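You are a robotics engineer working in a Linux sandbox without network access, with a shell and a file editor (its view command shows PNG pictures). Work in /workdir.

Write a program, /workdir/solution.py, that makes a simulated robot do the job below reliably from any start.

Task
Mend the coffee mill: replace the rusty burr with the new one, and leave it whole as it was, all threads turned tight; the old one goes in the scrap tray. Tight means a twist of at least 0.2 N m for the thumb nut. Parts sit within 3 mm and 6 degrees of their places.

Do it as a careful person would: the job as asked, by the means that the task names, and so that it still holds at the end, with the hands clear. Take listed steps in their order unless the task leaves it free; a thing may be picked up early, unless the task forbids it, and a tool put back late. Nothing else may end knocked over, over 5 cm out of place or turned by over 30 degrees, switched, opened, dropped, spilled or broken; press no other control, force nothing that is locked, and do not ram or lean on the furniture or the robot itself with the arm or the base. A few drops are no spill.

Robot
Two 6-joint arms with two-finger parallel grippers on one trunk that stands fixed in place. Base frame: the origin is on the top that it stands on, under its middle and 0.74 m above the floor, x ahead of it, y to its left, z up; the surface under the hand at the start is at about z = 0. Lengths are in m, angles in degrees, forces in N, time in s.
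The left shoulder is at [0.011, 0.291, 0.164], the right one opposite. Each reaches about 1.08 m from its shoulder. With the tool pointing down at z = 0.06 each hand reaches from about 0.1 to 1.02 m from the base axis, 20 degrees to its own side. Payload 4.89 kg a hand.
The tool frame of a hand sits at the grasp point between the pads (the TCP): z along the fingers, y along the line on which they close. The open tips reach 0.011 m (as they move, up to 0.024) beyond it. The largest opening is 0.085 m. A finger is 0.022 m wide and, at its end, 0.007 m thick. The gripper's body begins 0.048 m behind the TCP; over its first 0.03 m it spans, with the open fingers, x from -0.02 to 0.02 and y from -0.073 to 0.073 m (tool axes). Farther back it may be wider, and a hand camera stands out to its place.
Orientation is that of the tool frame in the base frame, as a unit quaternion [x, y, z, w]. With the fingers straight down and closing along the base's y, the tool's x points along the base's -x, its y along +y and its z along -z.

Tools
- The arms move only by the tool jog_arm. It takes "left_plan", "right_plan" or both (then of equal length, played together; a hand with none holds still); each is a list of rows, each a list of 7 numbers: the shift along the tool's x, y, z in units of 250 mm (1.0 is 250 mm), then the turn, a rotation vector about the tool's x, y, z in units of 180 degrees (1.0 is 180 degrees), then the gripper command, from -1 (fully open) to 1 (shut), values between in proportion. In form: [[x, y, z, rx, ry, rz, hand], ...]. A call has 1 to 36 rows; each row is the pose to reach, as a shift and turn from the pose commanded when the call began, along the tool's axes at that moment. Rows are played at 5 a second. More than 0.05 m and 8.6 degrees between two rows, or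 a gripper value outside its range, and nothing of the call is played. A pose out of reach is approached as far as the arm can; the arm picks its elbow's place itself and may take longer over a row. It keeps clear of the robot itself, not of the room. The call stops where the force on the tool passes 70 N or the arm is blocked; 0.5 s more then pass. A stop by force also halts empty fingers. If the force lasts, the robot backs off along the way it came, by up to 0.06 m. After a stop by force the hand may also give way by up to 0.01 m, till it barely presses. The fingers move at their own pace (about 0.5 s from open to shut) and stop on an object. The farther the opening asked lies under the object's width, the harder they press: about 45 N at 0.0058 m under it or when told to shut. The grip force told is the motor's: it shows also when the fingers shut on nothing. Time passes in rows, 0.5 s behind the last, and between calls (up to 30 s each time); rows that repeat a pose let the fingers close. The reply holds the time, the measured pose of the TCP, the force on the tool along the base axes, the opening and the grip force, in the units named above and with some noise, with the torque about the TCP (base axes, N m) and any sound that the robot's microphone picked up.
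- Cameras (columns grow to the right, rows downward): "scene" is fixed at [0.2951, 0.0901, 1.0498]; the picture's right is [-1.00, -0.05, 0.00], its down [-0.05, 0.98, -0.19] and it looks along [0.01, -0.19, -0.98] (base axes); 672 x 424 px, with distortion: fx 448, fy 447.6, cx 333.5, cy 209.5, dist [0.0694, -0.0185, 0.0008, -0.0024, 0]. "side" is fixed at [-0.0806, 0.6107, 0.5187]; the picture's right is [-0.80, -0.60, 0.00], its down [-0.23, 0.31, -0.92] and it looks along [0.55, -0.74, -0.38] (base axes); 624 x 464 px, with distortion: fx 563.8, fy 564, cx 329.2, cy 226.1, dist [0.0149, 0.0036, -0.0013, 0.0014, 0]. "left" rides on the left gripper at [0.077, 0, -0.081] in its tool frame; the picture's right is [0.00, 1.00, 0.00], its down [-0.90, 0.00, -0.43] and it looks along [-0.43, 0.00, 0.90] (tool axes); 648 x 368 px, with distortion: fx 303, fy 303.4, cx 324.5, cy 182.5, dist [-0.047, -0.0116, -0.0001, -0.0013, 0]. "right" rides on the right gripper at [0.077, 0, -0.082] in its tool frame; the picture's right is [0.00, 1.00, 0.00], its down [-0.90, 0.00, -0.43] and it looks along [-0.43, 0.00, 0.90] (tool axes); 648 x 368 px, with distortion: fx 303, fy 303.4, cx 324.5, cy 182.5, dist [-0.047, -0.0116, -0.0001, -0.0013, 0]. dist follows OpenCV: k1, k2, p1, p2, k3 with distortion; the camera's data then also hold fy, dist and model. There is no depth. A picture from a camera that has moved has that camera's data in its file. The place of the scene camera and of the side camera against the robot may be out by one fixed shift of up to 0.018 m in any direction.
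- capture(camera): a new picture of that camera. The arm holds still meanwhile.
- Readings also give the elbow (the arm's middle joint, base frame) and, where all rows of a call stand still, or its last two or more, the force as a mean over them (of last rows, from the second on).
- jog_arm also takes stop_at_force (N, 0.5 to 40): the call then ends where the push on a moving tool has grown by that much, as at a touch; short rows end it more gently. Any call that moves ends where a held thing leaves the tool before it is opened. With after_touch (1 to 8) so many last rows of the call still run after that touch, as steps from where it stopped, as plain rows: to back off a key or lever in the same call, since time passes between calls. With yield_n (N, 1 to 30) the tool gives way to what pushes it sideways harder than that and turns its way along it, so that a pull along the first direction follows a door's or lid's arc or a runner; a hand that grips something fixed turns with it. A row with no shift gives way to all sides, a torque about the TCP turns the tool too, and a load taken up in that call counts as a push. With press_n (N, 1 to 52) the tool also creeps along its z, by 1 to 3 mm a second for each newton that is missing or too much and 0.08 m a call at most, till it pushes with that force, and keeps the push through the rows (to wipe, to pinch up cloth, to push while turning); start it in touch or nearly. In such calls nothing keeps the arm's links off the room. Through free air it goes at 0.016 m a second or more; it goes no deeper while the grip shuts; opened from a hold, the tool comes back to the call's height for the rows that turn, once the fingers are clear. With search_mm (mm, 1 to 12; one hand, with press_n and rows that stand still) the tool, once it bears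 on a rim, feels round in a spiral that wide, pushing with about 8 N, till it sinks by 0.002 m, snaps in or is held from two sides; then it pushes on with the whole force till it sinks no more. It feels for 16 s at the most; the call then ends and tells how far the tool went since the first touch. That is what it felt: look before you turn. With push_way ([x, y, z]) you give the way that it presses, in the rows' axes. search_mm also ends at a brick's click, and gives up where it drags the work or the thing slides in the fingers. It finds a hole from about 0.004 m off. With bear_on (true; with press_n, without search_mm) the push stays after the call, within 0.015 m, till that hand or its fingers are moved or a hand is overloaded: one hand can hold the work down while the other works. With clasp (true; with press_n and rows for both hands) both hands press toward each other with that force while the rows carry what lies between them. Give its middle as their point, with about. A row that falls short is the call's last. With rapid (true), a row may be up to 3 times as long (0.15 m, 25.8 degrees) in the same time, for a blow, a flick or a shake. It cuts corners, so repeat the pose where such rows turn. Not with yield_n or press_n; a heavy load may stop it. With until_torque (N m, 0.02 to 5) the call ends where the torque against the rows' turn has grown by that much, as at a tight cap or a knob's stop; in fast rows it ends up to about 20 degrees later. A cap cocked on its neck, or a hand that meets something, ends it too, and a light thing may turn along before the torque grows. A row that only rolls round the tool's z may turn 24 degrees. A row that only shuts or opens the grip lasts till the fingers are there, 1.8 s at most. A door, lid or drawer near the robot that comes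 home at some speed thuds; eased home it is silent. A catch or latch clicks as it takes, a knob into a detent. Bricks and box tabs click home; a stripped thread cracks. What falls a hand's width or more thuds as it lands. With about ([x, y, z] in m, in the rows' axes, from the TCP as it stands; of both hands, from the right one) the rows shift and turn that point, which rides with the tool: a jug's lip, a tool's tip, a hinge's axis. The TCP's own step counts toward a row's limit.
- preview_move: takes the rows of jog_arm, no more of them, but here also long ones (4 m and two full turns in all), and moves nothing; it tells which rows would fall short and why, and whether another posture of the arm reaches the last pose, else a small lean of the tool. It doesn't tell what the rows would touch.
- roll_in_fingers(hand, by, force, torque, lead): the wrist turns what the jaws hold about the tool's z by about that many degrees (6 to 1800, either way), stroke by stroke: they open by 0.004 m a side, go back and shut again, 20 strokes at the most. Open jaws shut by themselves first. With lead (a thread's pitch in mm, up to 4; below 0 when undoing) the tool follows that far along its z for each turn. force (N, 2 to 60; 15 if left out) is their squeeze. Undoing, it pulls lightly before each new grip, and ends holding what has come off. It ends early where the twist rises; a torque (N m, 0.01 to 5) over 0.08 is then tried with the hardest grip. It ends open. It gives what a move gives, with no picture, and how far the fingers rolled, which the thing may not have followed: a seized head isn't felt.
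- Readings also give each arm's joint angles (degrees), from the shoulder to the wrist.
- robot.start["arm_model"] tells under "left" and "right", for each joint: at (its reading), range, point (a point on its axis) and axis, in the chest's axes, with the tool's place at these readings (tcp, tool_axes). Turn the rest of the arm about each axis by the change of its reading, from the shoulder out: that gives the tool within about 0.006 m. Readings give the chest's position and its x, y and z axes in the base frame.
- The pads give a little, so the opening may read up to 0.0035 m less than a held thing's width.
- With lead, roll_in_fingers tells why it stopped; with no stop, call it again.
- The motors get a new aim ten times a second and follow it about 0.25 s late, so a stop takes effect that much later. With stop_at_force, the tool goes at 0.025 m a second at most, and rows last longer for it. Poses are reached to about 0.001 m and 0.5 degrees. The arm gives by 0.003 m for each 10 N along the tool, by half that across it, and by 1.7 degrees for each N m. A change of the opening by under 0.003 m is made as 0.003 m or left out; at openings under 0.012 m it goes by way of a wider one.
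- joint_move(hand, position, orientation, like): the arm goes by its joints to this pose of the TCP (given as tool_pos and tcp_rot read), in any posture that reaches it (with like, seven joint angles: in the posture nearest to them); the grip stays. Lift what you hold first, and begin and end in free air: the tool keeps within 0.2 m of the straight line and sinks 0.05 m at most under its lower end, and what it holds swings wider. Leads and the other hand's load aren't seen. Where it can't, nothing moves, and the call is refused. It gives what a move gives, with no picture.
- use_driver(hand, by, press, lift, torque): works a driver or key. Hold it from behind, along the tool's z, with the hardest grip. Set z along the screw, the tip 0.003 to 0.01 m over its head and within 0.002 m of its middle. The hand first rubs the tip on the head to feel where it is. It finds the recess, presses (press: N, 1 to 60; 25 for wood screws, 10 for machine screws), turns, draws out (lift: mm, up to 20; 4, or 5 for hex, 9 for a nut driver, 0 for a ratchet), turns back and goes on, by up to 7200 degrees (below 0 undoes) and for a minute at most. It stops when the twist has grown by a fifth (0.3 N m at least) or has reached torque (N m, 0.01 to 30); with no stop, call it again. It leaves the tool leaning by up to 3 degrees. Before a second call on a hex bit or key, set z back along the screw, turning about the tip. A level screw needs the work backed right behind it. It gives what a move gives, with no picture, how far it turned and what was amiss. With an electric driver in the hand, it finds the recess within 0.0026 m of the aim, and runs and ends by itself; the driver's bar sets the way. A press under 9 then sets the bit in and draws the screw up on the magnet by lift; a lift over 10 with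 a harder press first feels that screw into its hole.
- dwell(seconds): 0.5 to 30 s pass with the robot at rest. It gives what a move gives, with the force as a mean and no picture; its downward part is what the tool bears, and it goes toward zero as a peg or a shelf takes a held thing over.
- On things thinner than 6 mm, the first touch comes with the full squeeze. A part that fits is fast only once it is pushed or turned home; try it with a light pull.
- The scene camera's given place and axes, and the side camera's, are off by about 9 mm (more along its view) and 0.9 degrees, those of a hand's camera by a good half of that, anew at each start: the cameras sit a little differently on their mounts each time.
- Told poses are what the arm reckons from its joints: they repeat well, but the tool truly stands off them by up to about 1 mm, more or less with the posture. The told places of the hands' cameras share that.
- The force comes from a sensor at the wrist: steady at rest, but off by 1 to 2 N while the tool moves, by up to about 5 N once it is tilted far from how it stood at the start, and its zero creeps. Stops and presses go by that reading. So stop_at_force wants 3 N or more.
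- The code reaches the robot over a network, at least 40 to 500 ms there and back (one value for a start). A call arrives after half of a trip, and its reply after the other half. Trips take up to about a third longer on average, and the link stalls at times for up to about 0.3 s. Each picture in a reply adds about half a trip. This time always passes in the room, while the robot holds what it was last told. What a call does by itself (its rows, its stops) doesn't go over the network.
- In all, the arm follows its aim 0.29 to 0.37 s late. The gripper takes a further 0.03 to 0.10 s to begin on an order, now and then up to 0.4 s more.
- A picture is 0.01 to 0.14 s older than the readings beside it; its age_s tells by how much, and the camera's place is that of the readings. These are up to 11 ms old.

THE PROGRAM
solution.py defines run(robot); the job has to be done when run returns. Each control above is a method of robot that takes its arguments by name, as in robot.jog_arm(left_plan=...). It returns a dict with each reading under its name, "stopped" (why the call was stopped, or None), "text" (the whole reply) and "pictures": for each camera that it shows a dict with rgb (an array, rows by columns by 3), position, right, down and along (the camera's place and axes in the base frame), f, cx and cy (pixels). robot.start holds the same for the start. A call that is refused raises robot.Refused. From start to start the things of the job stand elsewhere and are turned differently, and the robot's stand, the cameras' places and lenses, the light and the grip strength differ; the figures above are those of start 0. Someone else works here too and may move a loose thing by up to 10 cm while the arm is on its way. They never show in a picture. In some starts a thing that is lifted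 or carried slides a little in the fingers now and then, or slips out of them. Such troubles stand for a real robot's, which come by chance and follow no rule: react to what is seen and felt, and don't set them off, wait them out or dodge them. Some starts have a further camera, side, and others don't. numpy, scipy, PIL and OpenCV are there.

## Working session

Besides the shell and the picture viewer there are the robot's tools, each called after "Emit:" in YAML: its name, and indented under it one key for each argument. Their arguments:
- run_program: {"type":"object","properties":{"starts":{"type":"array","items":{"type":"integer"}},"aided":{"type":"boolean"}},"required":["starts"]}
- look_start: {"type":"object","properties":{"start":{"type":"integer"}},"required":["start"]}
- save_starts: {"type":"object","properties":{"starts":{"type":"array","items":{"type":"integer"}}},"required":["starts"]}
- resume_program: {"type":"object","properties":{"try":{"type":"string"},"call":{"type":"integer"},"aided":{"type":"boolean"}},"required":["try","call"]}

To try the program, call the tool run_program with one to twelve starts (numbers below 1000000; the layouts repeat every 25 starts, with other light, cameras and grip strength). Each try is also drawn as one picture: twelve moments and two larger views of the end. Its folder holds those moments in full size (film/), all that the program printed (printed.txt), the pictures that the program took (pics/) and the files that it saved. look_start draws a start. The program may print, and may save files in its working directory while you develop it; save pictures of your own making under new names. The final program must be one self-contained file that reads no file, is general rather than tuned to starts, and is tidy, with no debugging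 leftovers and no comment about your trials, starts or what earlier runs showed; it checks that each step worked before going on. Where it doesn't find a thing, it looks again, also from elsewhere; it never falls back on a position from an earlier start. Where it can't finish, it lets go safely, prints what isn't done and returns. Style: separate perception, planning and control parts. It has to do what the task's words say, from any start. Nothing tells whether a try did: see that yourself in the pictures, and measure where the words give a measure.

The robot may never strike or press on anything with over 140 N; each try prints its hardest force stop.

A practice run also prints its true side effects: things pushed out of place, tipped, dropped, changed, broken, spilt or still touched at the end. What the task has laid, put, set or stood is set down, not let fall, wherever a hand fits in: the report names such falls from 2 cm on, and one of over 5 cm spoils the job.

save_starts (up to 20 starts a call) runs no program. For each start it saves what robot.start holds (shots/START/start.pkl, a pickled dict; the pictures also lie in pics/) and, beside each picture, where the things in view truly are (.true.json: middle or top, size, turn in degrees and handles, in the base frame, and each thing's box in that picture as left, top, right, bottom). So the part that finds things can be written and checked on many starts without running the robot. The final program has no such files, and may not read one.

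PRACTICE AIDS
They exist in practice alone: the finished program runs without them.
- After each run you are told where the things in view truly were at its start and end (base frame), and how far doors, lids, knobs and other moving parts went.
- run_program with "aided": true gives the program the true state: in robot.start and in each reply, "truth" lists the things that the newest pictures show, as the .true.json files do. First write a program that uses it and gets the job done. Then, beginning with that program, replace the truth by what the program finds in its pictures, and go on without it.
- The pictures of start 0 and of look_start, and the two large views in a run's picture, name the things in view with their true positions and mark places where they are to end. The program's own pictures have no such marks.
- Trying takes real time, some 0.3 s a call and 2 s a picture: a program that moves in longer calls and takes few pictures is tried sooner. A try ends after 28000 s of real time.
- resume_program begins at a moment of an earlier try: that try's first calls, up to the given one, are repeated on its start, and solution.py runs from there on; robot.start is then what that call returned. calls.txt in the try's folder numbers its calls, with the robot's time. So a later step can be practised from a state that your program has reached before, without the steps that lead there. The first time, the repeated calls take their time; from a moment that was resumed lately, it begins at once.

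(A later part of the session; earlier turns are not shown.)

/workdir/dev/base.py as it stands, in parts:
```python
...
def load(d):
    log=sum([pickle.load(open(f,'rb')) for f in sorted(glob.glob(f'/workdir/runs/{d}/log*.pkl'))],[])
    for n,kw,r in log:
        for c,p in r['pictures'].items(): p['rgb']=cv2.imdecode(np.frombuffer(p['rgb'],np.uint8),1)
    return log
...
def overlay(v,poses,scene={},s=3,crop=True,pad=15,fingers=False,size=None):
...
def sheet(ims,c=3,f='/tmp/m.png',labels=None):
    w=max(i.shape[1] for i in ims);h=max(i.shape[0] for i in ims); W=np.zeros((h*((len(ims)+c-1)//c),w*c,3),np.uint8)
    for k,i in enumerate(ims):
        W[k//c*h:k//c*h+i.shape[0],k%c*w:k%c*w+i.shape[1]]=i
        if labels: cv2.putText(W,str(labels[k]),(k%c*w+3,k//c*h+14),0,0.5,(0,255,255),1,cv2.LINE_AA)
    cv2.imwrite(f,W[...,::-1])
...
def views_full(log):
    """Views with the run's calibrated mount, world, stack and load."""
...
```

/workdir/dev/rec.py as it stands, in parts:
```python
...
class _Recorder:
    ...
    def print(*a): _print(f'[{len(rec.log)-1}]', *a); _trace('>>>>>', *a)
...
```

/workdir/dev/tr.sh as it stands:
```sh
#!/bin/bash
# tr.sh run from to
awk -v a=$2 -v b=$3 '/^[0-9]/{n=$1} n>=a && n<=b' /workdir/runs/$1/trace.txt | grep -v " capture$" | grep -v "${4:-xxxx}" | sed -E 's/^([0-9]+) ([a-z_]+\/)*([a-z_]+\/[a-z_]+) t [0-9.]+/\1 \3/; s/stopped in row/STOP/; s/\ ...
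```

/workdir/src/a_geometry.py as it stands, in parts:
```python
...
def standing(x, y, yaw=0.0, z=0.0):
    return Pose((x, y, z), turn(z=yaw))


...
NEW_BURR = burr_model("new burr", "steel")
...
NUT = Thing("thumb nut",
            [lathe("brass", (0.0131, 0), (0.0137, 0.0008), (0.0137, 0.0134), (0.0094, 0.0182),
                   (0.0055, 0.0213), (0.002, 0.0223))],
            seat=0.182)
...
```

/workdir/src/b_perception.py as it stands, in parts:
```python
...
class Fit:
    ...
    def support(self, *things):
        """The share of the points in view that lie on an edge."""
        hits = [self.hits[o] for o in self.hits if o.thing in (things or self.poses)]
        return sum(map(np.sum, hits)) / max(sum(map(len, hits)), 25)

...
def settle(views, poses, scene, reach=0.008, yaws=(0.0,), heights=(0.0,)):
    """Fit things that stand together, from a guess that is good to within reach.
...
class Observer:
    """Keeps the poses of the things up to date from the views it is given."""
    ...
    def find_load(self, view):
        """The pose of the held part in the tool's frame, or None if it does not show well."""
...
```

Emit:
run_program:
  starts: [212,213,214,215,216,217,218,219,220,221,222,223]

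```text
start 212: the program ran to its end; ended at 529 s after 211 calls; force stops 0; side effects: none; picture: runs/020_start212/film.png
truly, at the start (base frame, m): coffee mill box middle [0.436, -0.132, 0.096], turned -42.0 degrees; new burr middle [0.254, -0.343, 0.014], turned -52.0 degrees; mill hopper middle [0.436, -0.132, 0.116], turned -42.0 degrees; hopper cover middle [0.436, -0.132, 0.152], turned -42.0 degrees; mill crank middle [0.467, -0.16, 0.186], turned -42.0 degrees; thumb nut middle [0.436, -0.132, 0.193], turned -42.0 degrees; scrap tray top [0.36, 0.18, 0.004], turned -90.0 degrees; leaflet middle [0.685, -0.226, 0.133], turned -81.0 degrees; scrap tray middle [0.36, 0.18, 0.011], turned -90.0 degrees
truly, at the end (base frame, m): coffee mill box middle [0.436, -0.132, 0.096], turned -42.0 degrees; new burr middle [0.436, -0.132, 0.104], turned -49.0 degrees; mill hopper middle [0.435, -0.132, 0.116], turned -46.0 degrees; hopper cover middle [0.435, -0.132, 0.152], turned -42.0 degrees; mill crank middle [0.465, -0.161, 0.186], turned -45.0 degrees; thumb nut middle [0.436, -0.132, 0.193], turned 14.0 degrees; rusty burr middle [0.36, 0.179, 0.018], turned -60.0 degrees; scrap tray top [0.36, 0.18, 0.004], turned -90.0 degrees; scrap tray middle [0.36, 0.18, 0.011], turned -90.0 degrees
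[209] The mill is mended.

start 213: the program ran to its end; ended at 467 s after 220 calls; force stops 0; side effects: none; picture: runs/020_start213/film.png
truly, at the start (base frame, m): coffee mill box middle [0.146, -0.064, 0.096], turned -87.0 degrees; new burr middle [0.303, -0.325, 0.014], turned 66.0 degrees; mill hopper middle [0.146, -0.064, 0.116], turned -87.0 degrees; hopper cover middle [0.146, -0.064, 0.152], turned -87.0 degrees; mill crank middle [0.148, -0.106, 0.186], turned -87.0 degrees; thumb nut middle [0.146, -0.064, 0.193], turned -87.0 degrees; scrap tray top [0.21, 0.18, 0.004], turned -90.0 degrees; leaflet middle [0.458, -0.254, 0.133], turned -94.0 degrees
truly, at the end (base frame, m): coffee mill box middle [0.147, -0.064, 0.096], turned -87.0 degrees; new burr middle [0.147, -0.064, 0.104], turned 156.0 degrees; mill hopper middle [0.148, -0.064, 0.116], turned -89.0 degrees; hopper cover middle [0.147, -0.065, 0.151], turned -88.0 degrees; mill crank middle [0.15, -0.105, 0.186], turned -85.0 degrees; thumb nut middle [0.147, -0.064, 0.193], turned -61.0 degrees; rusty burr middle [0.211, 0.18, 0.018], turned 15.0 degrees; scrap tray top [0.21, 0.18, 0.004], turned -90.0 degrees; scrap tray middle [0.21, 0.18, 0.011], turned -90.0 degrees
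[218] The mill is mended.

start 214: the program ran to its end; ended at 519 s after 220 calls; force stops 0; side effects: none; picture: runs/020_start214/film.png
truly, at the start (base frame, m): coffee mill box middle [0.264, -0.112, 0.096], turned -100.0 degrees; new burr middle [0.246, -0.295, 0.014], turned -154.0 degrees; mill hopper middle [0.264, -0.112, 0.116], turned -100.0 degrees; hopper cover middle [0.264, -0.112, 0.152], turned -100.0 degrees; mill crank middle [0.257, -0.153, 0.186], turned -100.0 degrees; thumb nut middle [0.264, -0.112, 0.193], turned -100.0 degrees; scrap tray top [0.31, 0.13, 0.004], turned -90.0 degrees; leaflet middle [0.561, -0.102, 0.133], turned -78.0 degrees; scrap tray middle [0.31, 0.13, 0.011], turned -90.0 degrees
truly, at the end (base frame, m): coffee mill box middle [0.264, -0.112, 0.096], turned -100.0 degrees; new burr middle [0.264, -0.113, 0.104], turned -163.0 degrees; mill hopper middle [0.263, -0.111, 0.116], turned -98.0 degrees; hopper cover middle [0.264, -0.113, 0.152], turned -100.0 degrees; mill crank middle [0.256, -0.153, 0.186], turned -102.0 degrees; thumb nut middle [0.264, -0.112, 0.193], turned 6.0 degrees; rusty burr middle [0.311, 0.13, 0.018], turned -150.0 degrees; scrap tray top [0.31, 0.13, 0.004], turned -90.0 degrees; scrap tray middle [0.31, 0.13, 0.011], turned -90.0 degrees
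[42] Trying again: the thumb nut slipped from the fingers.
[218] The mill is mended.

start 215: the program ran to its end; ended at 498 s after 209 calls; force stops 0; side effects: none; picture: runs/020_start215/film.png
truly, at the start (base frame, m): coffee mill box middle [0.241, -0.047, 0.096], turned -93.0 degrees; new burr middle [0.344, -0.399, 0.014], turned 130.0 degrees; mill hopper middle [0.241, -0.047, 0.116], turned -93.0 degrees; hopper cover middle [0.241, -0.047, 0.152], turned -93.0 degrees; mill crank middle [0.239, -0.089, 0.186], turned -93.0 degrees; thumb nut middle [0.241, -0.047, 0.193], turned -93.0 degrees; scrap tray top [0.36, 0.23, 0.004], turned -90.0 degrees; leaflet middle [0.694, -0.194, 0.133], turned -85.0 degrees; scrap tray middle [0.36, 0.23, 0.011], turned -90.0 degrees
truly, at the end (base frame, m): coffee mill box middle [0.241, -0.046, 0.096], turned -93.0 degrees; new burr middle [0.242, -0.046, 0.104], turned 98.0 degrees; mill hopper middle [0.242, -0.045, 0.116], turned -91.0 degrees; hopper cover middle [0.242, -0.047, 0.151], turned -93.0 degrees; mill crank middle [0.241, -0.088, 0.186], turned -91.0 degrees; thumb nut middle [0.241, -0.046, 0.193], turned 146.0 degrees; rusty burr middle [0.36, 0.231, 0.018], turned -135.0 degrees; scrap tray top [0.36, 0.23, 0.004], turned -90.0 degrees; scrap tray middle [0.36, 0.23, 0.011], turned -90.0 degrees
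[207] The mill is mended.

start 216: the program ran to its end; ended at 492 s after 242 calls; force stops 0; side effects: none; picture: runs/020_start216/film.png
truly, at the start (base frame, m): coffee mill box middle [0.348, -0.181, 0.096], turned -125.0 degrees; new burr middle [0.29, -0.31, 0.014], turned 83.0 degrees; mill hopper middle [0.348, -0.181, 0.116], turned -125.0 degrees; hopper cover middle [0.348, -0.181, 0.152], turned -125.0 degrees; mill crank middle [0.324, -0.215, 0.186], turned -125.0 degrees; thumb nut middle [0.348, -0.181, 0.193], turned -125.0 degrees; scrap tray top [0.31, 0.13, 0.004], turned -90.0 degrees; leaflet middle [0.594, -0.194, 0.133], turned -94.0 degrees
truly, at the end (base frame, m): coffee mill box middle [0.347, -0.18, 0.096], turned -126.0 degrees; new burr middle [0.346, -0.18, 0.104], turned 92.0 degrees; mill hopper middle [0.346, -0.179, 0.116], turned -122.0 degrees; hopper cover middle [0.346, -0.18, 0.151], turned -126.0 degrees; mill crank middle [0.322, -0.214, 0.186], turned -126.0 degrees; thumb nut middle [0.347, -0.18, 0.193], turned -73.0 degrees; rusty burr middle [0.309, 0.131, 0.018], turned 150.0 degrees; scrap tray top [0.31, 0.13, 0.004], turned -90.0 degrees; scrap tray middle [0.31, 0.13, 0.011], turned -90.0 degrees
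[240] The mill is mended.

start 217: the program ran to its end; ended at 486 s after 203 calls; force stops 0; side effects: none; picture: runs/020_start217/film.png
truly, at the start (base frame, m): coffee mill box middle [0.252, -0.063, 0.096], turned -151.0 degrees; new burr middle [0.205, -0.402, 0.014], turned -124.0 degrees; mill hopper middle [0.252, -0.063, 0.116], turned -151.0 degrees; hopper cover middle [0.252, -0.063, 0.152], turned -151.0 degrees; mill crank middle [0.216, -0.083, 0.186], turned -151.0 degrees; thumb nut middle [0.252, -0.063, 0.193], turned -151.0 degrees; scrap tray top [0.26, 0.23, 0.004], turned -90.0 degrees; leaflet middle [0.505, -0.174, 0.133], turned -80.0 degrees; scrap tray middle [0.26, 0.23, 0.011], turned -90.0 degrees
truly, at the end (base frame, m): coffee mill box middle [0.253, -0.062, 0.096], turned -151.0 degrees; new burr middle [0.252, -0.062, 0.104], turned -140.0 degrees; mill hopper middle [0.251, -0.061, 0.116], turned -155.0 degrees; hopper cover middle [0.252, -0.062, 0.151], turned -151.0 degrees; mill crank middle [0.217, -0.083, 0.186], turned -150.0 degrees; thumb nut middle [0.253, -0.062, 0.193], turned 69.0 degrees; rusty burr middle [0.26, 0.23, 0.018], turned 180.0 degrees; scrap tray top [0.26, 0.23, 0.004], turned -90.0 degrees; scrap tray middle [0.26, 0.23, 0.011], turned -90.0 degrees
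[201] The mill is mended.

start 218: the program ran to its end; ended at 453 s after 216 calls; force stops 0; side effects: none; picture: runs/020_start218/film.png
truly, at the start (base frame, m): coffee mill box middle [0.284, -0.235, 0.096], turned -109.0 degrees; new burr middle [0.074, -0.094, 0.014], turned -67.0 degrees; mill hopper middle [0.284, -0.235, 0.116], turned -109.0 degrees; hopper cover middle [0.284, -0.235, 0.152], turned -109.0 degrees; mill crank middle [0.27, -0.275, 0.186], turned -109.0 degrees; thumb nut middle [0.284, -0.235, 0.193], turned -109.0 degrees; scrap tray top [0.21, 0.23, 0.004], turned -90.0 degrees; leaflet middle [0.55, -0.196, 0.133], turned -95.0 degrees
truly, at the end (base frame, m): coffee mill box middle [0.283, -0.233, 0.096], turned -109.0 degrees; new burr middle [0.283, -0.232, 0.104], turned -27.0 degrees; mill hopper middle [0.282, -0.232, 0.116], turned -112.0 degrees; hopper cover middle [0.283, -0.232, 0.151], turned -109.0 degrees; mill crank middle [0.27, -0.272, 0.186], turned -108.0 degrees; thumb nut middle [0.283, -0.233, 0.193], turned 122.0 degrees; rusty burr middle [0.21, 0.231, 0.018], turned -135.0 degrees; scrap tray top [0.21, 0.23, 0.004], turned -90.0 degrees; scrap tray middle [0.21, 0.23, 0.011], turned -90.0 degrees
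[214] The mill is mended.

start 219: the program ran to its end; ended at 482 s after 212 calls; force stops 0; side effects: none; picture: runs/020_start219/film.png
truly, at the start (base frame, m): coffee mill box middle [0.301, -0.127, 0.096], turned -61.0 degrees; new burr middle [0.138, -0.1, 0.014], turned 127.0 degrees; mill hopper middle [0.301, -0.127, 0.116], turned -61.0 degrees; hopper cover middle [0.301, -0.127, 0.152], turned -61.0 degrees; mill crank middle [0.322, -0.164, 0.186], turned -61.0 degrees; thumb nut middle [0.301, -0.127, 0.193], turned -61.0 degrees; scrap tray top [0.26, 0.23, 0.004], turned -90.0 degrees; leaflet middle [0.537, -0.006, 0.133], turned -84.0 degrees
truly, at the end (base frame, m): coffee mill box middle [0.302, -0.127, 0.096], turned -61.0 degrees; new burr middle [0.303, -0.127, 0.104], turned 125.0 degrees; mill hopper middle [0.304, -0.127, 0.116], turned -60.0 degrees; hopper cover middle [0.303, -0.128, 0.151], turned -61.0 degrees; mill crank middle [0.323, -0.163, 0.186], turned -60.0 degrees; thumb nut middle [0.302, -0.127, 0.193], turned -53.0 degrees; rusty burr middle [0.26, 0.229, 0.018], turned 120.0 degrees; scrap tray top [0.26, 0.23, 0.004], turned -90.0 degrees; scrap tray middle [0.26, 0.23, 0.011], turned -90.0 degrees
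[210] The mill is mended.

start 220: the program ran to its end; ended at 518 s after 191 calls; force stops 0; side effects: none; picture: runs/020_start220/film.png
truly, at the start (base frame, m): coffee mill box middle [0.269, -0.154, 0.096], turned -69.0 degrees; new burr middle [0.048, -0.24, 0.014], turned -161.0 degrees; mill hopper middle [0.269, -0.154, 0.116], turned -69.0 degrees; hopper cover middle [0.269, -0.154, 0.152], turned -69.0 degrees; mill crank middle [0.283, -0.193, 0.186], turned -69.0 degrees; thumb nut middle [0.269, -0.154, 0.193], turned -69.0 degrees; scrap tray top [0.26, 0.18, 0.004], turned -90.0 degrees; leaflet middle [0.511, -0.101, 0.133], turned -88.0 degrees
truly, at the end (base frame, m): coffee mill box middle [0.268, -0.154, 0.096], turned -69.0 degrees; new burr middle [0.048, -0.24, 0.014], turned -161.0 degrees; mill hopper middle [0.26, -0.03, 0.026], turned -51.0 degrees; hopper cover middle [0.41, 0.211, 0.017], turned 10.0 degrees; mill crank middle [0.321, 0.0, 0.019], turned -45.0 degrees; thumb nut middle [0.2, 0.001, 0.011], turned 140.0 degrees; rusty burr middle [0.26, 0.18, 0.018], turned 105.0 degrees; scrap tray top [0.26, 0.18, 0.004], turned -90.0 degrees
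[96] Trying again: the rusty burr slipped from the fingers.
[123] Trying again: the new burr did not show where it was expected.
[189] Stopped: the new burr is nowhere to be seen. Not done: put the new burr on; put the hopper on; put the cover on; put the crank on; turn the thumb nut tight; look the work over.

start 221: the program ran to its end; ended at 508 s after 264 calls; force stops 0; side effects: none; picture: runs/020_start221/film.png
truly, at the start (base frame, m): coffee mill box middle [0.347, -0.085, 0.096], turned -83.0 degrees; new burr middle [0.22, -0.196, 0.014], turned 112.0 degrees; mill hopper middle [0.347, -0.085, 0.116], turned -83.0 degrees; hopper cover middle [0.347, -0.085, 0.152], turned -83.0 degrees; mill crank middle [0.352, -0.126, 0.186], turned -83.0 degrees; thumb nut middle [0.347, -0.085, 0.193], turned -83.0 degrees; scrap tray top [0.31, 0.23, 0.004], turned -90.0 degrees; leaflet middle [0.636, -0.003, 0.133], turned -79.0 degrees
truly, at the end (base frame, m): coffee mill box middle [0.348, -0.085, 0.096], turned -83.0 degrees; new burr middle [0.349, -0.085, 0.104], turned 118.0 degrees; mill hopper middle [0.35, -0.085, 0.116], turned -81.0 degrees; hopper cover middle [0.349, -0.085, 0.152], turned -83.0 degrees; mill crank middle [0.355, -0.127, 0.183], turned -81.0 degrees; thumb nut middle [0.548, -0.122, 0.011], turned -151.0 degrees; rusty burr middle [0.311, 0.23, 0.018], turned -145.0 degrees; scrap tray top [0.31, 0.23, 0.004], turned -90.0 degrees; leaflet middle [0.636, -0.003, 0.133], turned -78.0 degrees
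[188] Trying again: the thumb nut was not between the fingers.
[199] Trying again: the thumb nut was not between the fingers.
[209] Trying again: the thumb nut was not between the fingers.
[220] Trying again: the thumb nut was not between the fingers.
[231] Trying again: the thumb nut was not between the fingers.
[241] Trying again: the thumb nut was not between the fingers.
[251] Trying again: the thumb nut was not between the fingers.
[261] Stopped: the thumb nut was not between the fingers. Not done: turn the thumb nut tight; look the work over.

start 222: the program ran to its end; ended at 607 s after 251 calls; force stops 0; side effects: none; picture: runs/020_start222/film.png
truly, at the start (base frame, m): coffee mill box middle [0.209, -0.077, 0.096], turned -148.0 degrees; new burr middle [0.266, -0.206, 0.014], turned 57.0 degrees; mill hopper middle [0.209, -0.077, 0.116], turned -148.0 degrees; hopper cover middle [0.209, -0.077, 0.152], turned -148.0 degrees; mill crank middle [0.173, -0.099, 0.186], turned -148.0 degrees; thumb nut middle [0.209, -0.077, 0.193], turned -148.0 degrees; scrap tray top [0.21, 0.23, 0.004], turned -90.0 degrees; leaflet middle [0.549, -0.195, 0.133], turned -90.0 degrees
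truly, at the end (base frame, m): coffee mill box middle [0.209, -0.076, 0.096], turned -148.0 degrees; new burr middle [0.209, -0.075, 0.104], turned 41.0 degrees; mill hopper middle [0.21, -0.075, 0.116], turned -146.0 degrees; hopper cover middle [0.209, -0.075, 0.151], turned -142.0 degrees; mill crank middle [0.175, -0.098, 0.186], turned -148.0 degrees; thumb nut middle [0.209, -0.076, 0.193], turned -83.0 degrees; rusty burr middle [0.21, 0.23, 0.018], turned -46.0 degrees; scrap tray top [0.21, 0.23, 0.004], turned -90.0 degrees; scrap tray middle [0.21, 0.23, 0.011], turned -90.0 degrees
[83] Trying again: the hopper slipped from the fingers.
[123] Trying again: the new burr did not show where it was expected.
[249] The mill is mended.

start 223: the program ran to its end; ended at 466 s after 205 calls; force stops 0; side effects: none; picture: runs/020_start223/film.png
truly, at the start (base frame, m): coffee mill box middle [0.244, -0.189, 0.096], turned -62.0 degrees; new burr middle [0.271, -0.011, 0.014], turned 57.0 degrees; mill hopper middle [0.244, -0.189, 0.116], turned -62.0 degrees; hopper cover middle [0.244, -0.189, 0.152], turned -62.0 degrees; mill crank middle [0.264, -0.226, 0.186], turned -62.0 degrees; thumb nut middle [0.244, -0.189, 0.193], turned -62.0 degrees; scrap tray top [0.31, 0.23, 0.004], turned -90.0 degrees; leaflet middle [0.658, -0.179, 0.133], turned -93.0 degrees
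truly, at the end (base frame, m): coffee mill box middle [0.243, -0.19, 0.096], turned -62.0 degrees; new burr middle [0.242, -0.19, 0.104], turned 70.0 degrees; mill hopper middle [0.243, -0.191, 0.116], turned -60.0 degrees; hopper cover middle [0.243, -0.191, 0.151], turned -62.0 degrees; mill crank middle [0.262, -0.226, 0.186], turned -62.0 degrees; thumb nut middle [0.243, -0.19, 0.193], turned -32.0 degrees; rusty burr middle [0.31, 0.23, 0.018], turned -60.0 degrees; scrap tray top [0.31, 0.23, 0.004], turned -90.0 degrees; scrap tray middle [0.31, 0.23, 0.011], turned -90.0 degrees
[203] The mill is mended.
```

```bash
cd /workdir; pgrep -f fake.py; cut -c1-700 /tmp/f1.txt
```

```text
5 506 OK calls 217 pics 88 rows 2066 15s least (0.0009, 'do_up_nut/start_nut/bring_over_shaft/fetch/free_and_take/take/pick/reach_round/go_to_best') ['drop hopper [0.28 0.04 0.03] t70', '~the hopper slipped from the fingers.', 'move hopper [0.45 0.12]', 'drop thumb nut [ 0.46 -0.04  0.02] t135', '~the thumb nut slipped from the fingers.', 'drop thumb nut [ 0.2  -0.19  0.  ] t0', '~the thumb nut slipped from the fingers.', 'The mill is mended.']
20 2006 OK calls 177 pics 58 rows 1581 11s least (-0.0018, 'undo_nut/set_aside/park/leave/let_go') ['move mill box [ 0.26 -0.09]', '~the thumb nut has moved.', 'drop hopper [ 0.26 -0.09  0.09] t0', '~the hopper slipped from the fingers.', 'drop hopper [ 0.26 -0.09  0.09] t0', '~the hopper slipped from the fingers.', 'The mill is mended.']
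150 of 150
```

```bash
cd /workdir; dev/tr.sh 020_start220 116 140 "find \(mill\|scrap\|rusty\|leaflet\|thumb\|crank\|hopper\|cover\)" | cut -c1-130; grep -E "^ +(fallen|find) new" runs/020_start220/trace.txt | cut -c1-90 | tail -24; echo; dev/tr.sh 020_start221 170 200 "find \(scrap\|rusty\|leaflet\)"| cut -c1-160
```

```text
116 lower_to/slide l [0.2663, 0.1799, 0.0601] F [-1.8, -1.6, -4.8] Tz -0.17 w 0.0356 g 42.9
117 lower_to/slide l [0.2662, 0.18, 0.0361] F [-1.7, -1.6, -5.1] Tz -0.17 w 0.0356 g 43.2 STOP 9 
118 lower_to/slide l [0.2661, 0.18, 0.0353] F [-1.6, -1.6, -3.0] Tz -0.17 w 0.0356 g 43.0 STOP 3 
119 let_go/set_opening l [0.2661, 0.18, 0.0353] F [-1.7, -1.5, -3.8] Tz -0.16 w 0.0421 g 0.0
120 leave/slide l [0.266, 0.1801, 0.0952] F [-1.9, -1.3, -4.2] Tz -0.17 w 0.0421 g 0.0
122 reach_round/go_to_best l [0.0524, -0.2373, 0.0858] F [-2.3, -0.5, -2.2] Tz 0.06 w 0.0421 g 0.1
  find new burr False u0.41 [0.0456, -0.2409, 0.0] y-0.0 t0.0
>>>>> Trying again: the new burr did not show where it was expected.
124 look_round/go_to_best l [0.0322, -0.2265, 0.1402] F [-0.3, 0.3, 0.2] Tz 0.01 w 0.0853 g 0.0
126 look_round/go_to_best l [0.0626, -0.2294, 0.1398] F [-0.5, 0.1, 0.3] Tz 0.01 w 0.0853 g 0.0
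128 look_round/go_to_best l [0.0921, -0.2739, 0.22] F [-0.9, 0.2, -0.5] Tz -0.01 w 0.0853 g 0.0
  fallen new burr False u0.51 [0.0456, -0.2409, 0.0] y-0.0 t0.0
130 look_round/go_to_best l [0.4222, -0.0937, 0.3601] F [-1.0, -0.3, 0.2] Tz 0.0 w 0.0853 g 0.0
132 look_round/go_to_best l [0.3561, 0.0082, 0.3601] F [0.0, -0.3, 0.4] Tz 0.01 w 0.0853 g 0.0
134 look_round/go_to_best l [0.1828, -0.0637, 0.3597] F [-0.2, -0.1, 0.0] Tz -0.02 w 0.0853 g 0.1
  fallen new burr False u0.47 [0.0456, -0.2409, 0.0] y-0.0 t0.0
136 look_round/go_to_best l [0.1847, -0.2467, 0.3598] F [-0.6, 0.5, 0.4] Tz -0.01 w 0.0853 g 0.1
138 look_round/go_to_best l [0.3408, -0.2678, 0.3599] F [-0.8, -0.5, 0.0] Tz 0.01 w 0.0853 g 0.2
140 look_round/go_to_best l [0.1338, -0.3136, 0.3599] F [0.5, 0.4, 0.1] Tz -0.01 w 0.0853 g 0.1
      find new burr True u0.83 [0.0463, -0.2403, -0.0] y-0.0 t0.0 0.7s
      find new burr True u0.84 [0.0459, -0.2411, 0.0] y-0.0 t0.0 0.0s
      find new burr True u0.69 [0.0458, -0.2406, 0.0] y-0.0 t0.0 0.2s
      find new burr True u0.89 [0.0469, -0.2399, 0.0] y0.0 t0.0 0.0s
      find new burr True u0.86 [0.0468, -0.2401, 0.0] y0.0 t0.0 0.0s
      find new burr True u0.87 [0.047, -0.24, 0.0] y0.0 t0.0 0.0s
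      find new burr True u0.85 [0.0461, -0.24, 0.0] y-0.0 t0.0 0.0s
      find new burr True u0.82 [0.0463, -0.2409, 0.0] y-0.0 t0.0 0.0s
      find new burr True u0.79 [0.0456, -0.2409, 0.0] y-0.0 t0.0 0.0s
      find new burr False u0.41 [0.0456, -0.2409, 0.0] y-0.0 t0.0 0.2s
      fallen new burr False u0.51 [0.0456, -0.2409, 0.0] y-0.0 t0.0 11.9s
      fallen new burr False u0.47 [0.0456, -0.2409, 0.0] y-0.0 t0.0 8.3s
      fallen new burr True u0.39 [0.3593, -0.1004, 0.1033] y-4.4 t73.6 9.3s
      fallen new burr False u0.45 [0.3593, -0.1004, 0.1033] y-4.4 t73.6 9.7s
      fallen new burr True u0.51 [0.2338, 0.2279, 0.0115] y174.8 t81.9 6.8s
      fallen new burr False u0.44 [0.2338, 0.2279, 0.0115] y174.8 t81.9 15.0s
      fallen new burr True u0.51 [0.1159, -0.494, 0.017] y105.3 t72.0 8.7s
      fallen new burr False u0.50 [0.1159, -0.494, 0.017] y105.3 t72.0 7.2s
      fallen new burr True u0.58 [0.2319, 0.1335, 0.0172] y-173.8 t73.0 9.0s
      fallen new burr False u0.42 [0.2319, 0.1335, 0.0172] y-173.8 t73.0 14.2s
      fallen new burr False u0.45 [0.2319, 0.1335, 0.0172] y-173.8 t73.0 7.1s

  find thumb nut True u0.87 [0.4406, 0.0603, -0.0] y-100.0 t0.0
171 reach_round/slide l [0.4408, 0.0599, 0.0851] F [-0.2, -0.6, -0.4] Tz 0.02 w 0.046 g 0.0
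172 reach_round/slide l [0.44, 0.0596, 0.0252] F [0.0, -0.4, 0.1] Tz 0.0 w 0.046 g 0.1
  find thumb nut True u0.88 [0.4404, 0.0604, -0.0] y-100.0 t0.0
174 reach_round/slide l [0.4396, 0.0605, 0.0252] F [0.0, -0.6, 0.1] Tz 0.01 w 0.046 g 0.1
175 pick/set_opening l [0.4397, 0.0605, 0.0253] F [-0.4, -0.8, 0.6] Tz 0.01 w 0.0277 g 35.8
176 take_up/slide l [0.4395, 0.0605, 0.0858] F [0.1, -0.6, -1.6] Tz 0.0 w 0.0277 g 36.3
177 carry_over/go_to_best l [0.3473, -0.0841, 0.2391] F [0.4, 0.0, -0.9] Tz 0.0 w 0.0277 g 35.8
  find mill box True u0.91 [0.3475, -0.0844, 0.0] y6.9 t0.0
  load thumb nut u0.59 slip [-3.3, 0.0, 3.1] [0.0, -0.0, -0.0] [0.3493, -0.0818, 0.2109] y-143.3 t0.3
179 start_nut/roll l [0.3472, -0.084, 0.2393] F [-0.1, -0.4, -0.9] Tz 0.01 w 0.0277 g 36.2
180 start_nut/slide l [0.3488, -0.0866, 0.2263] F [-0.1, -0.2, -0.3] Tz 0.03 w 0.0277 g 35.6
181 start_nut/slide l [0.3489, -0.0867, 0.2176] F [0.2, -0.7, 0.9] Tz 0.02 w 0.0277 g 35.7 STOP 6 
182 start_nut/roll l [0.3508, -0.086, 0.2174] F [1.0, -0.8, 2.9] Tz 0.03 w 0.0274 g 35.2
183 nut_is_free/slide l [0.3504, -0.0857, 0.2205] F [0.1, -0.2, -1.2] Tz 0.0 w 0.0274 g 35.7
184 nut_is_free/slide l [0.3504, -0.0856, 0.217] F [-0.4, 0.1, 1.6] Tz 0.02 w 0.0274 g 36.3
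185 let_go/set_opening l [0.3507, -0.0857, 0.2162] F [0.2, -0.4, 0.0] Tz 0.02 w 0.0464 g 0.0 heard: thud
186 stroke/roll l [0.3469, -0.0842, 0.2119] F [0.2, -0.6, -0.1] Tz 0.01 w 0.0384 g 0.0
187 stroke/roll l [0.3469, -0.0845, 0.211] F [0.3, -0.1, -0.3] Tz -0.02 w 0.0243 g 0.0
188 stroke/set_opening l [0.3468, -0.0845, 0.2109] F [0.3, -0.4, -0.1] Tz -0.02 w 0.0464 g 0.1
>>>>> Trying again: the thumb nut was not between the fingers.
189 rise/slide l [0.3473, -0.0839, 0.2409] F [0.0, -0.6, -0.4] Tz 0.0 w 0.0464 g 0.0
190 take_stock/hunt/shows/<genexpr>/look_round/go_to_best t 390.4 l [0.4737, -0.0741, 0.3575] F [-0.3, -0.2, 0.0] Tz 0.01 w 0.0851 g 0.0
  find thumb nut True u0.75 [0.3474, -0.085, 0.0] y6.7 t0.0
192 reach_round/go_to_best l [0.3469, -0.0849, 0.2577] F [0.3, -0.4, 0.2] Tz 0.01 w 0.0464 g 0.0
  find thumb nut True u0.76 [0.3471, -0.0846, 0.0] y6.6 t0.0
194 reach_round/slide l [0.3472, -0.0847, 0.2126] F [0.1, 0.0, -0.2] Tz 0.01 w 0.0464 g 0.1
  find thumb nut True u0.67 [0.3471, -0.0844, 0.0] y6.5 t0.0
196 reach_round/slide l [0.3457, -0.085, 0.2128] F [0.3, -0.4, 0.1] Tz 0.02 w 0.0464 g 0.1
197 stroke/roll l [0.3467, -0.0846, 0.2126] F [0.2, -0.5, -0.2] Tz 0.01 w 0.0384 g 0.0
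198 stroke/roll l [0.3467, -0.0848, 0.2128] F [0.3, -0.8, -0.2] Tz -0.1 w 0.0076 g 36.4
199 stroke/set_opening l [0.3467, -0.0849, 0.2128] F [-0.2, -0.6, -0.2] Tz -0.02 w 0.046 g 0.1
>>>>> Trying again: the thumb nut was not between the fingers.
200 rise/slide l [0.3466, -0.085, 0.2329] F [0.3, -0.1, -0.7] Tz -0.02 w 0.046 g 0.1
```

```bash
cd /workdir; cat dev/base.py; ls runs/020_start220/pics | sed -n '1,6p'
```

```text
import pickle, json, glob, time, sys, os
_names=[n for n in ('a_geometry','b_perception','c_planning','d_control','e_job') if os.path.exists(f'/workdir/src/{n}.py')]
for _n in _names: exec(compile(open(f'/workdir/src/{_n}.py').read(),f'/workdir/src/{_n}.py','exec'))
if 'run' not in globals():
    def run(r): pass
exec(open('/workdir/dev/rec.py').read())
np.set_printoptions(linewidth=200,suppress=True,precision=4)
def load(d):
    log=sum([pickle.load(open(f,'rb')) for f in sorted(glob.glob(f'/workdir/runs/{d}/log*.pkl'))],[])
    for n,kw,r in log:
        for c,p in r['pictures'].items(): p['rgb']=cv2.imdecode(np.frombuffer(p['rgb'],np.uint8),1)
    return log
def toolpose(r,side='left'): return Pose(r[side+'_tool_pos'],Rotation.from_quat(r[side+'_tcp_rot']).as_matrix())
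def views_of(log,side='left'):
    st=log[0][2]; told=toolpose(st,side).inverse()@camera_pose(st['pictures'][side]); out=[]; W={}
    for i,(n,kw,r) in enumerate(log):
        if side+'_gripper_width' in r: op=float(np.clip(r[side+'_gripper_width'],0,0.085))
        W={**W,**TRUTH(r)}
        if side in r['pictures']:
            p=r['pictures'][side]; v=View(p,camera_pose(p)@told.inverse(),told,op); v.truth=W; v.now=TRUTH(r); v.call=i; out.append(v)
    return out
def overlay(v,poses,scene={},s=3,crop=True,pad=15,fingers=False,size=None):
    im=v.picture['rgb']; P=[];C=[]
    for t in poses:
        o=Outline(v,t,{**scene,**poses})
        if len(o.points):
            px,n=o.trace(poses[t]); e,_,sure=o.match(poses[t],1.5); P.append(px); C.append(sure*(np.linalg.norm(e-px,axis=1)<1.3))
    if fingers:
        for so in v.fingers.solids:
            px=v.project(v.tool.apply(so.outline(v.mount.p)[0])); P.append(px); C.append(np.zeros(len(px)))
    P=np.vstack(P) if P else np.zeros((0,2)); C=np.concatenate(C) if C else []
    lo=np.array([0,0]); hi=np.array(im.shape[1::-1])
    if crop and len(P): lo=np.maximum(P.min(0)-pad,0).astype(int); hi=np.minimum(P.max(0)+pad,hi).astype(int)
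    if size: s=size/max(hi-lo)
    im=cv2.resize(im[lo[1]:hi[1],lo[0]:hi[0]],None,fx=s,fy=s,interpolation=cv2.INTER_CUBIC)
    for p,c in zip(P,C): cv2.circle(im,tuple(np.round(((p-lo+0.5)*s-0.5)*16).astype(int).tolist()),18,(0,255,0) if c>0.5 else (255,0,255),-1,cv2.LINE_AA,4)
    return im[::-1,::-1].copy()
def sheet(ims,c=3,f='/tmp/m.png',labels=None):
    w=max(i.shape[1] for i in ims);h=max(i.shape[0] for i in ims); W=np.zeros((h*((len(ims)+c-1)//c),w*c,3),np.uint8)
    for k,i in enumerate(ims):
        W[k//c*h:k//c*h+i.shape[0],k%c*w:k%c*w+i.shape[1]]=i
        if labels: cv2.putText(W,str(labels[k]),(k%c*w+3,k//c*h+14),0,0.5,(0,255,255),1,cv2.LINE_AA)
    cv2.imwrite(f,W[...,::-1])
def regress(samples,reach=3):
    """samples: (view, poses, scene). Prints radius/height corrections per ring."""
    from collections import defaultdict
    G=defaultdict(list)
    for v,poses,scene in samples:
        for t in poses:
            o=Outline(v,t,{**scene,**poses})
            if not len(o.points): continue
            px,n=o.trace(poses[t]); e,_,sure=o.match(poses[t],reach); r=((e-px)*n).sum(1)
            for p,tg,q,nn,rr,su in zip(o.points,o.tangents,px,n,r,sure):
                if su<0.9: continue
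                c=np.array([KNOB_X,0,0]) if t is CRANK and p[0]>0.06 and p[2]>0.0051 else np.zeros(3)
                d=(p-c)*[1,1,0]
                if abs(tg[2])<1e-6:
                    rad=np.cross(tg,UP); rad*=np.sign(rad@d); key=(t.name,'ring',round(float(p[2]),4),round(float(rad@d),4),bool(c.any()))
                else: rad=unit(d); key=(t.name,'side',round(float(p[2])/0.006)*0.006,round(float(np.linalg.norm(d)),3),bool(c.any()))
                J=[((v.project(poses[t].apply(p+1e-3*a))-q)*nn).sum() for a in (rad,UP,np.array([1.,0,0])*c.any())]
                G[key].append(J+[rr])
    for k in sorted(G):
        A=np.array(G[k])
        if len(A)<25: continue
        w=np.ones(len(A))
        for _ in range(10):
            x=np.linalg.solve(A[:,:3].T*w@A[:,:3]+0.3*np.eye(3),A[:,:3].T@(w*A[:,3])); r=A[:,3]-A[:,:3]@x; w=1/(1+(r/0.6)**2)
        print(k,len(A),'dr,dz,dx mm',np.round(x,2),'mad px %.2f'%np.median(np.abs(r)))
def fileview(f,opening=0.085,start=15):
    p=json.load(open(f[:-4]+'.json')); p['rgb']=cv2.imread(f)[...,::-1].copy(); side='left' if 'left' in f else 'right'
    st=pickle.load(open(f'/workdir/shots/{start}/start.pkl','rb')); told=toolpose(st,side).inverse()@camera_pose(st['pictures'][side])
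    return View(p,camera_pose(p)@told.inverse(),told,opening)
def start_truth(s): return TRUTH({'truth':sum([json.load(open(x))['things'] for x in glob.glob(f'/workdir/shots/{s}/pics/*.true.json')],[])})
BYNAME={t.name:t for t in (BOX,NEW_BURR,OLD_BURR,HOPPER,COVER,CRANK,NUT,TRAY,LEAFLET)}
def views_full(log):
    """Views with the run's calibrated mount, world, stack and load."""
    vs=views_of(log); mounts=[r['mount'] for n,k,r in log if 'mount' in r]; M=Pose(*mounts[-1]); W={};S=[]
    for v in vs:
        r=log[v.call][2]; v.mount=M
        if 'world' in r: W={BYNAME[n]:Pose(*p) for n,p in r['world'].items() if n in BYNAME}; S=[BYNAME[n] for n in r['stack']]
        v.world=W; v.stack=S; v.load={BYNAME[n]:Pose(*p) for n,p in r.get('load',{}).items()}; v.chain='/'.join(r.get('chain',[]))
    return {v.call:v for v in vs}
000_left.json
000_left.png
000_right.json
000_right.png
000_scene.json
000_scene.png
```

```bash
cd /workdir; cat > /tmp/t.py <<'E'
exec(open('/workdir/dev/base.py').read())
V=views_full(load('020_start220')); ims=[];lab=[]
P=standing(0.048,-0.24)
for c in (123,125,127,129):
    v=V[c]; sc={t:p for t,p in v.world.items() if t is not NEW_BURR}
    f=settle([v],{NEW_BURR:P},sc,0.002); print(c,f.support(),f.poses[NEW_BURR].p)
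    ims.append(overlay(v,f.poses,sc,size=300,pad=35)); lab.append(c)
V=views_full(load('020_start221'))
v=V[178]; ims.append(overlay(v,v.load,v.world,size=300,pad=30)); lab.append('178 nominal')
o=Observer(); o.world.update(v.world); h=o.find_load(v); ims.append(overlay(v,{NUT:v.tool@h},v.world,size=300,pad=30)); lab.append('178 fit')
for c in (193,195):
    v=V[c]; ims.append(overlay(v,{NUT:v.world[NUT]},v.world,size=300,pad=40)); lab.append(c)
sheet(ims,4,labels=lab)
E
python3 /tmp/t.py
```

```text
123 0.41496996191366325 [ 0.0469 -0.2407 -0.    ]
125 0.617451864183608 [ 0.0464 -0.2401 -0.    ]
127 0.7770043766662337 [ 0.0464 -0.2402 -0.    ]
129 0.7775463059661152 [ 0.0463 -0.2402 -0.    ]
```

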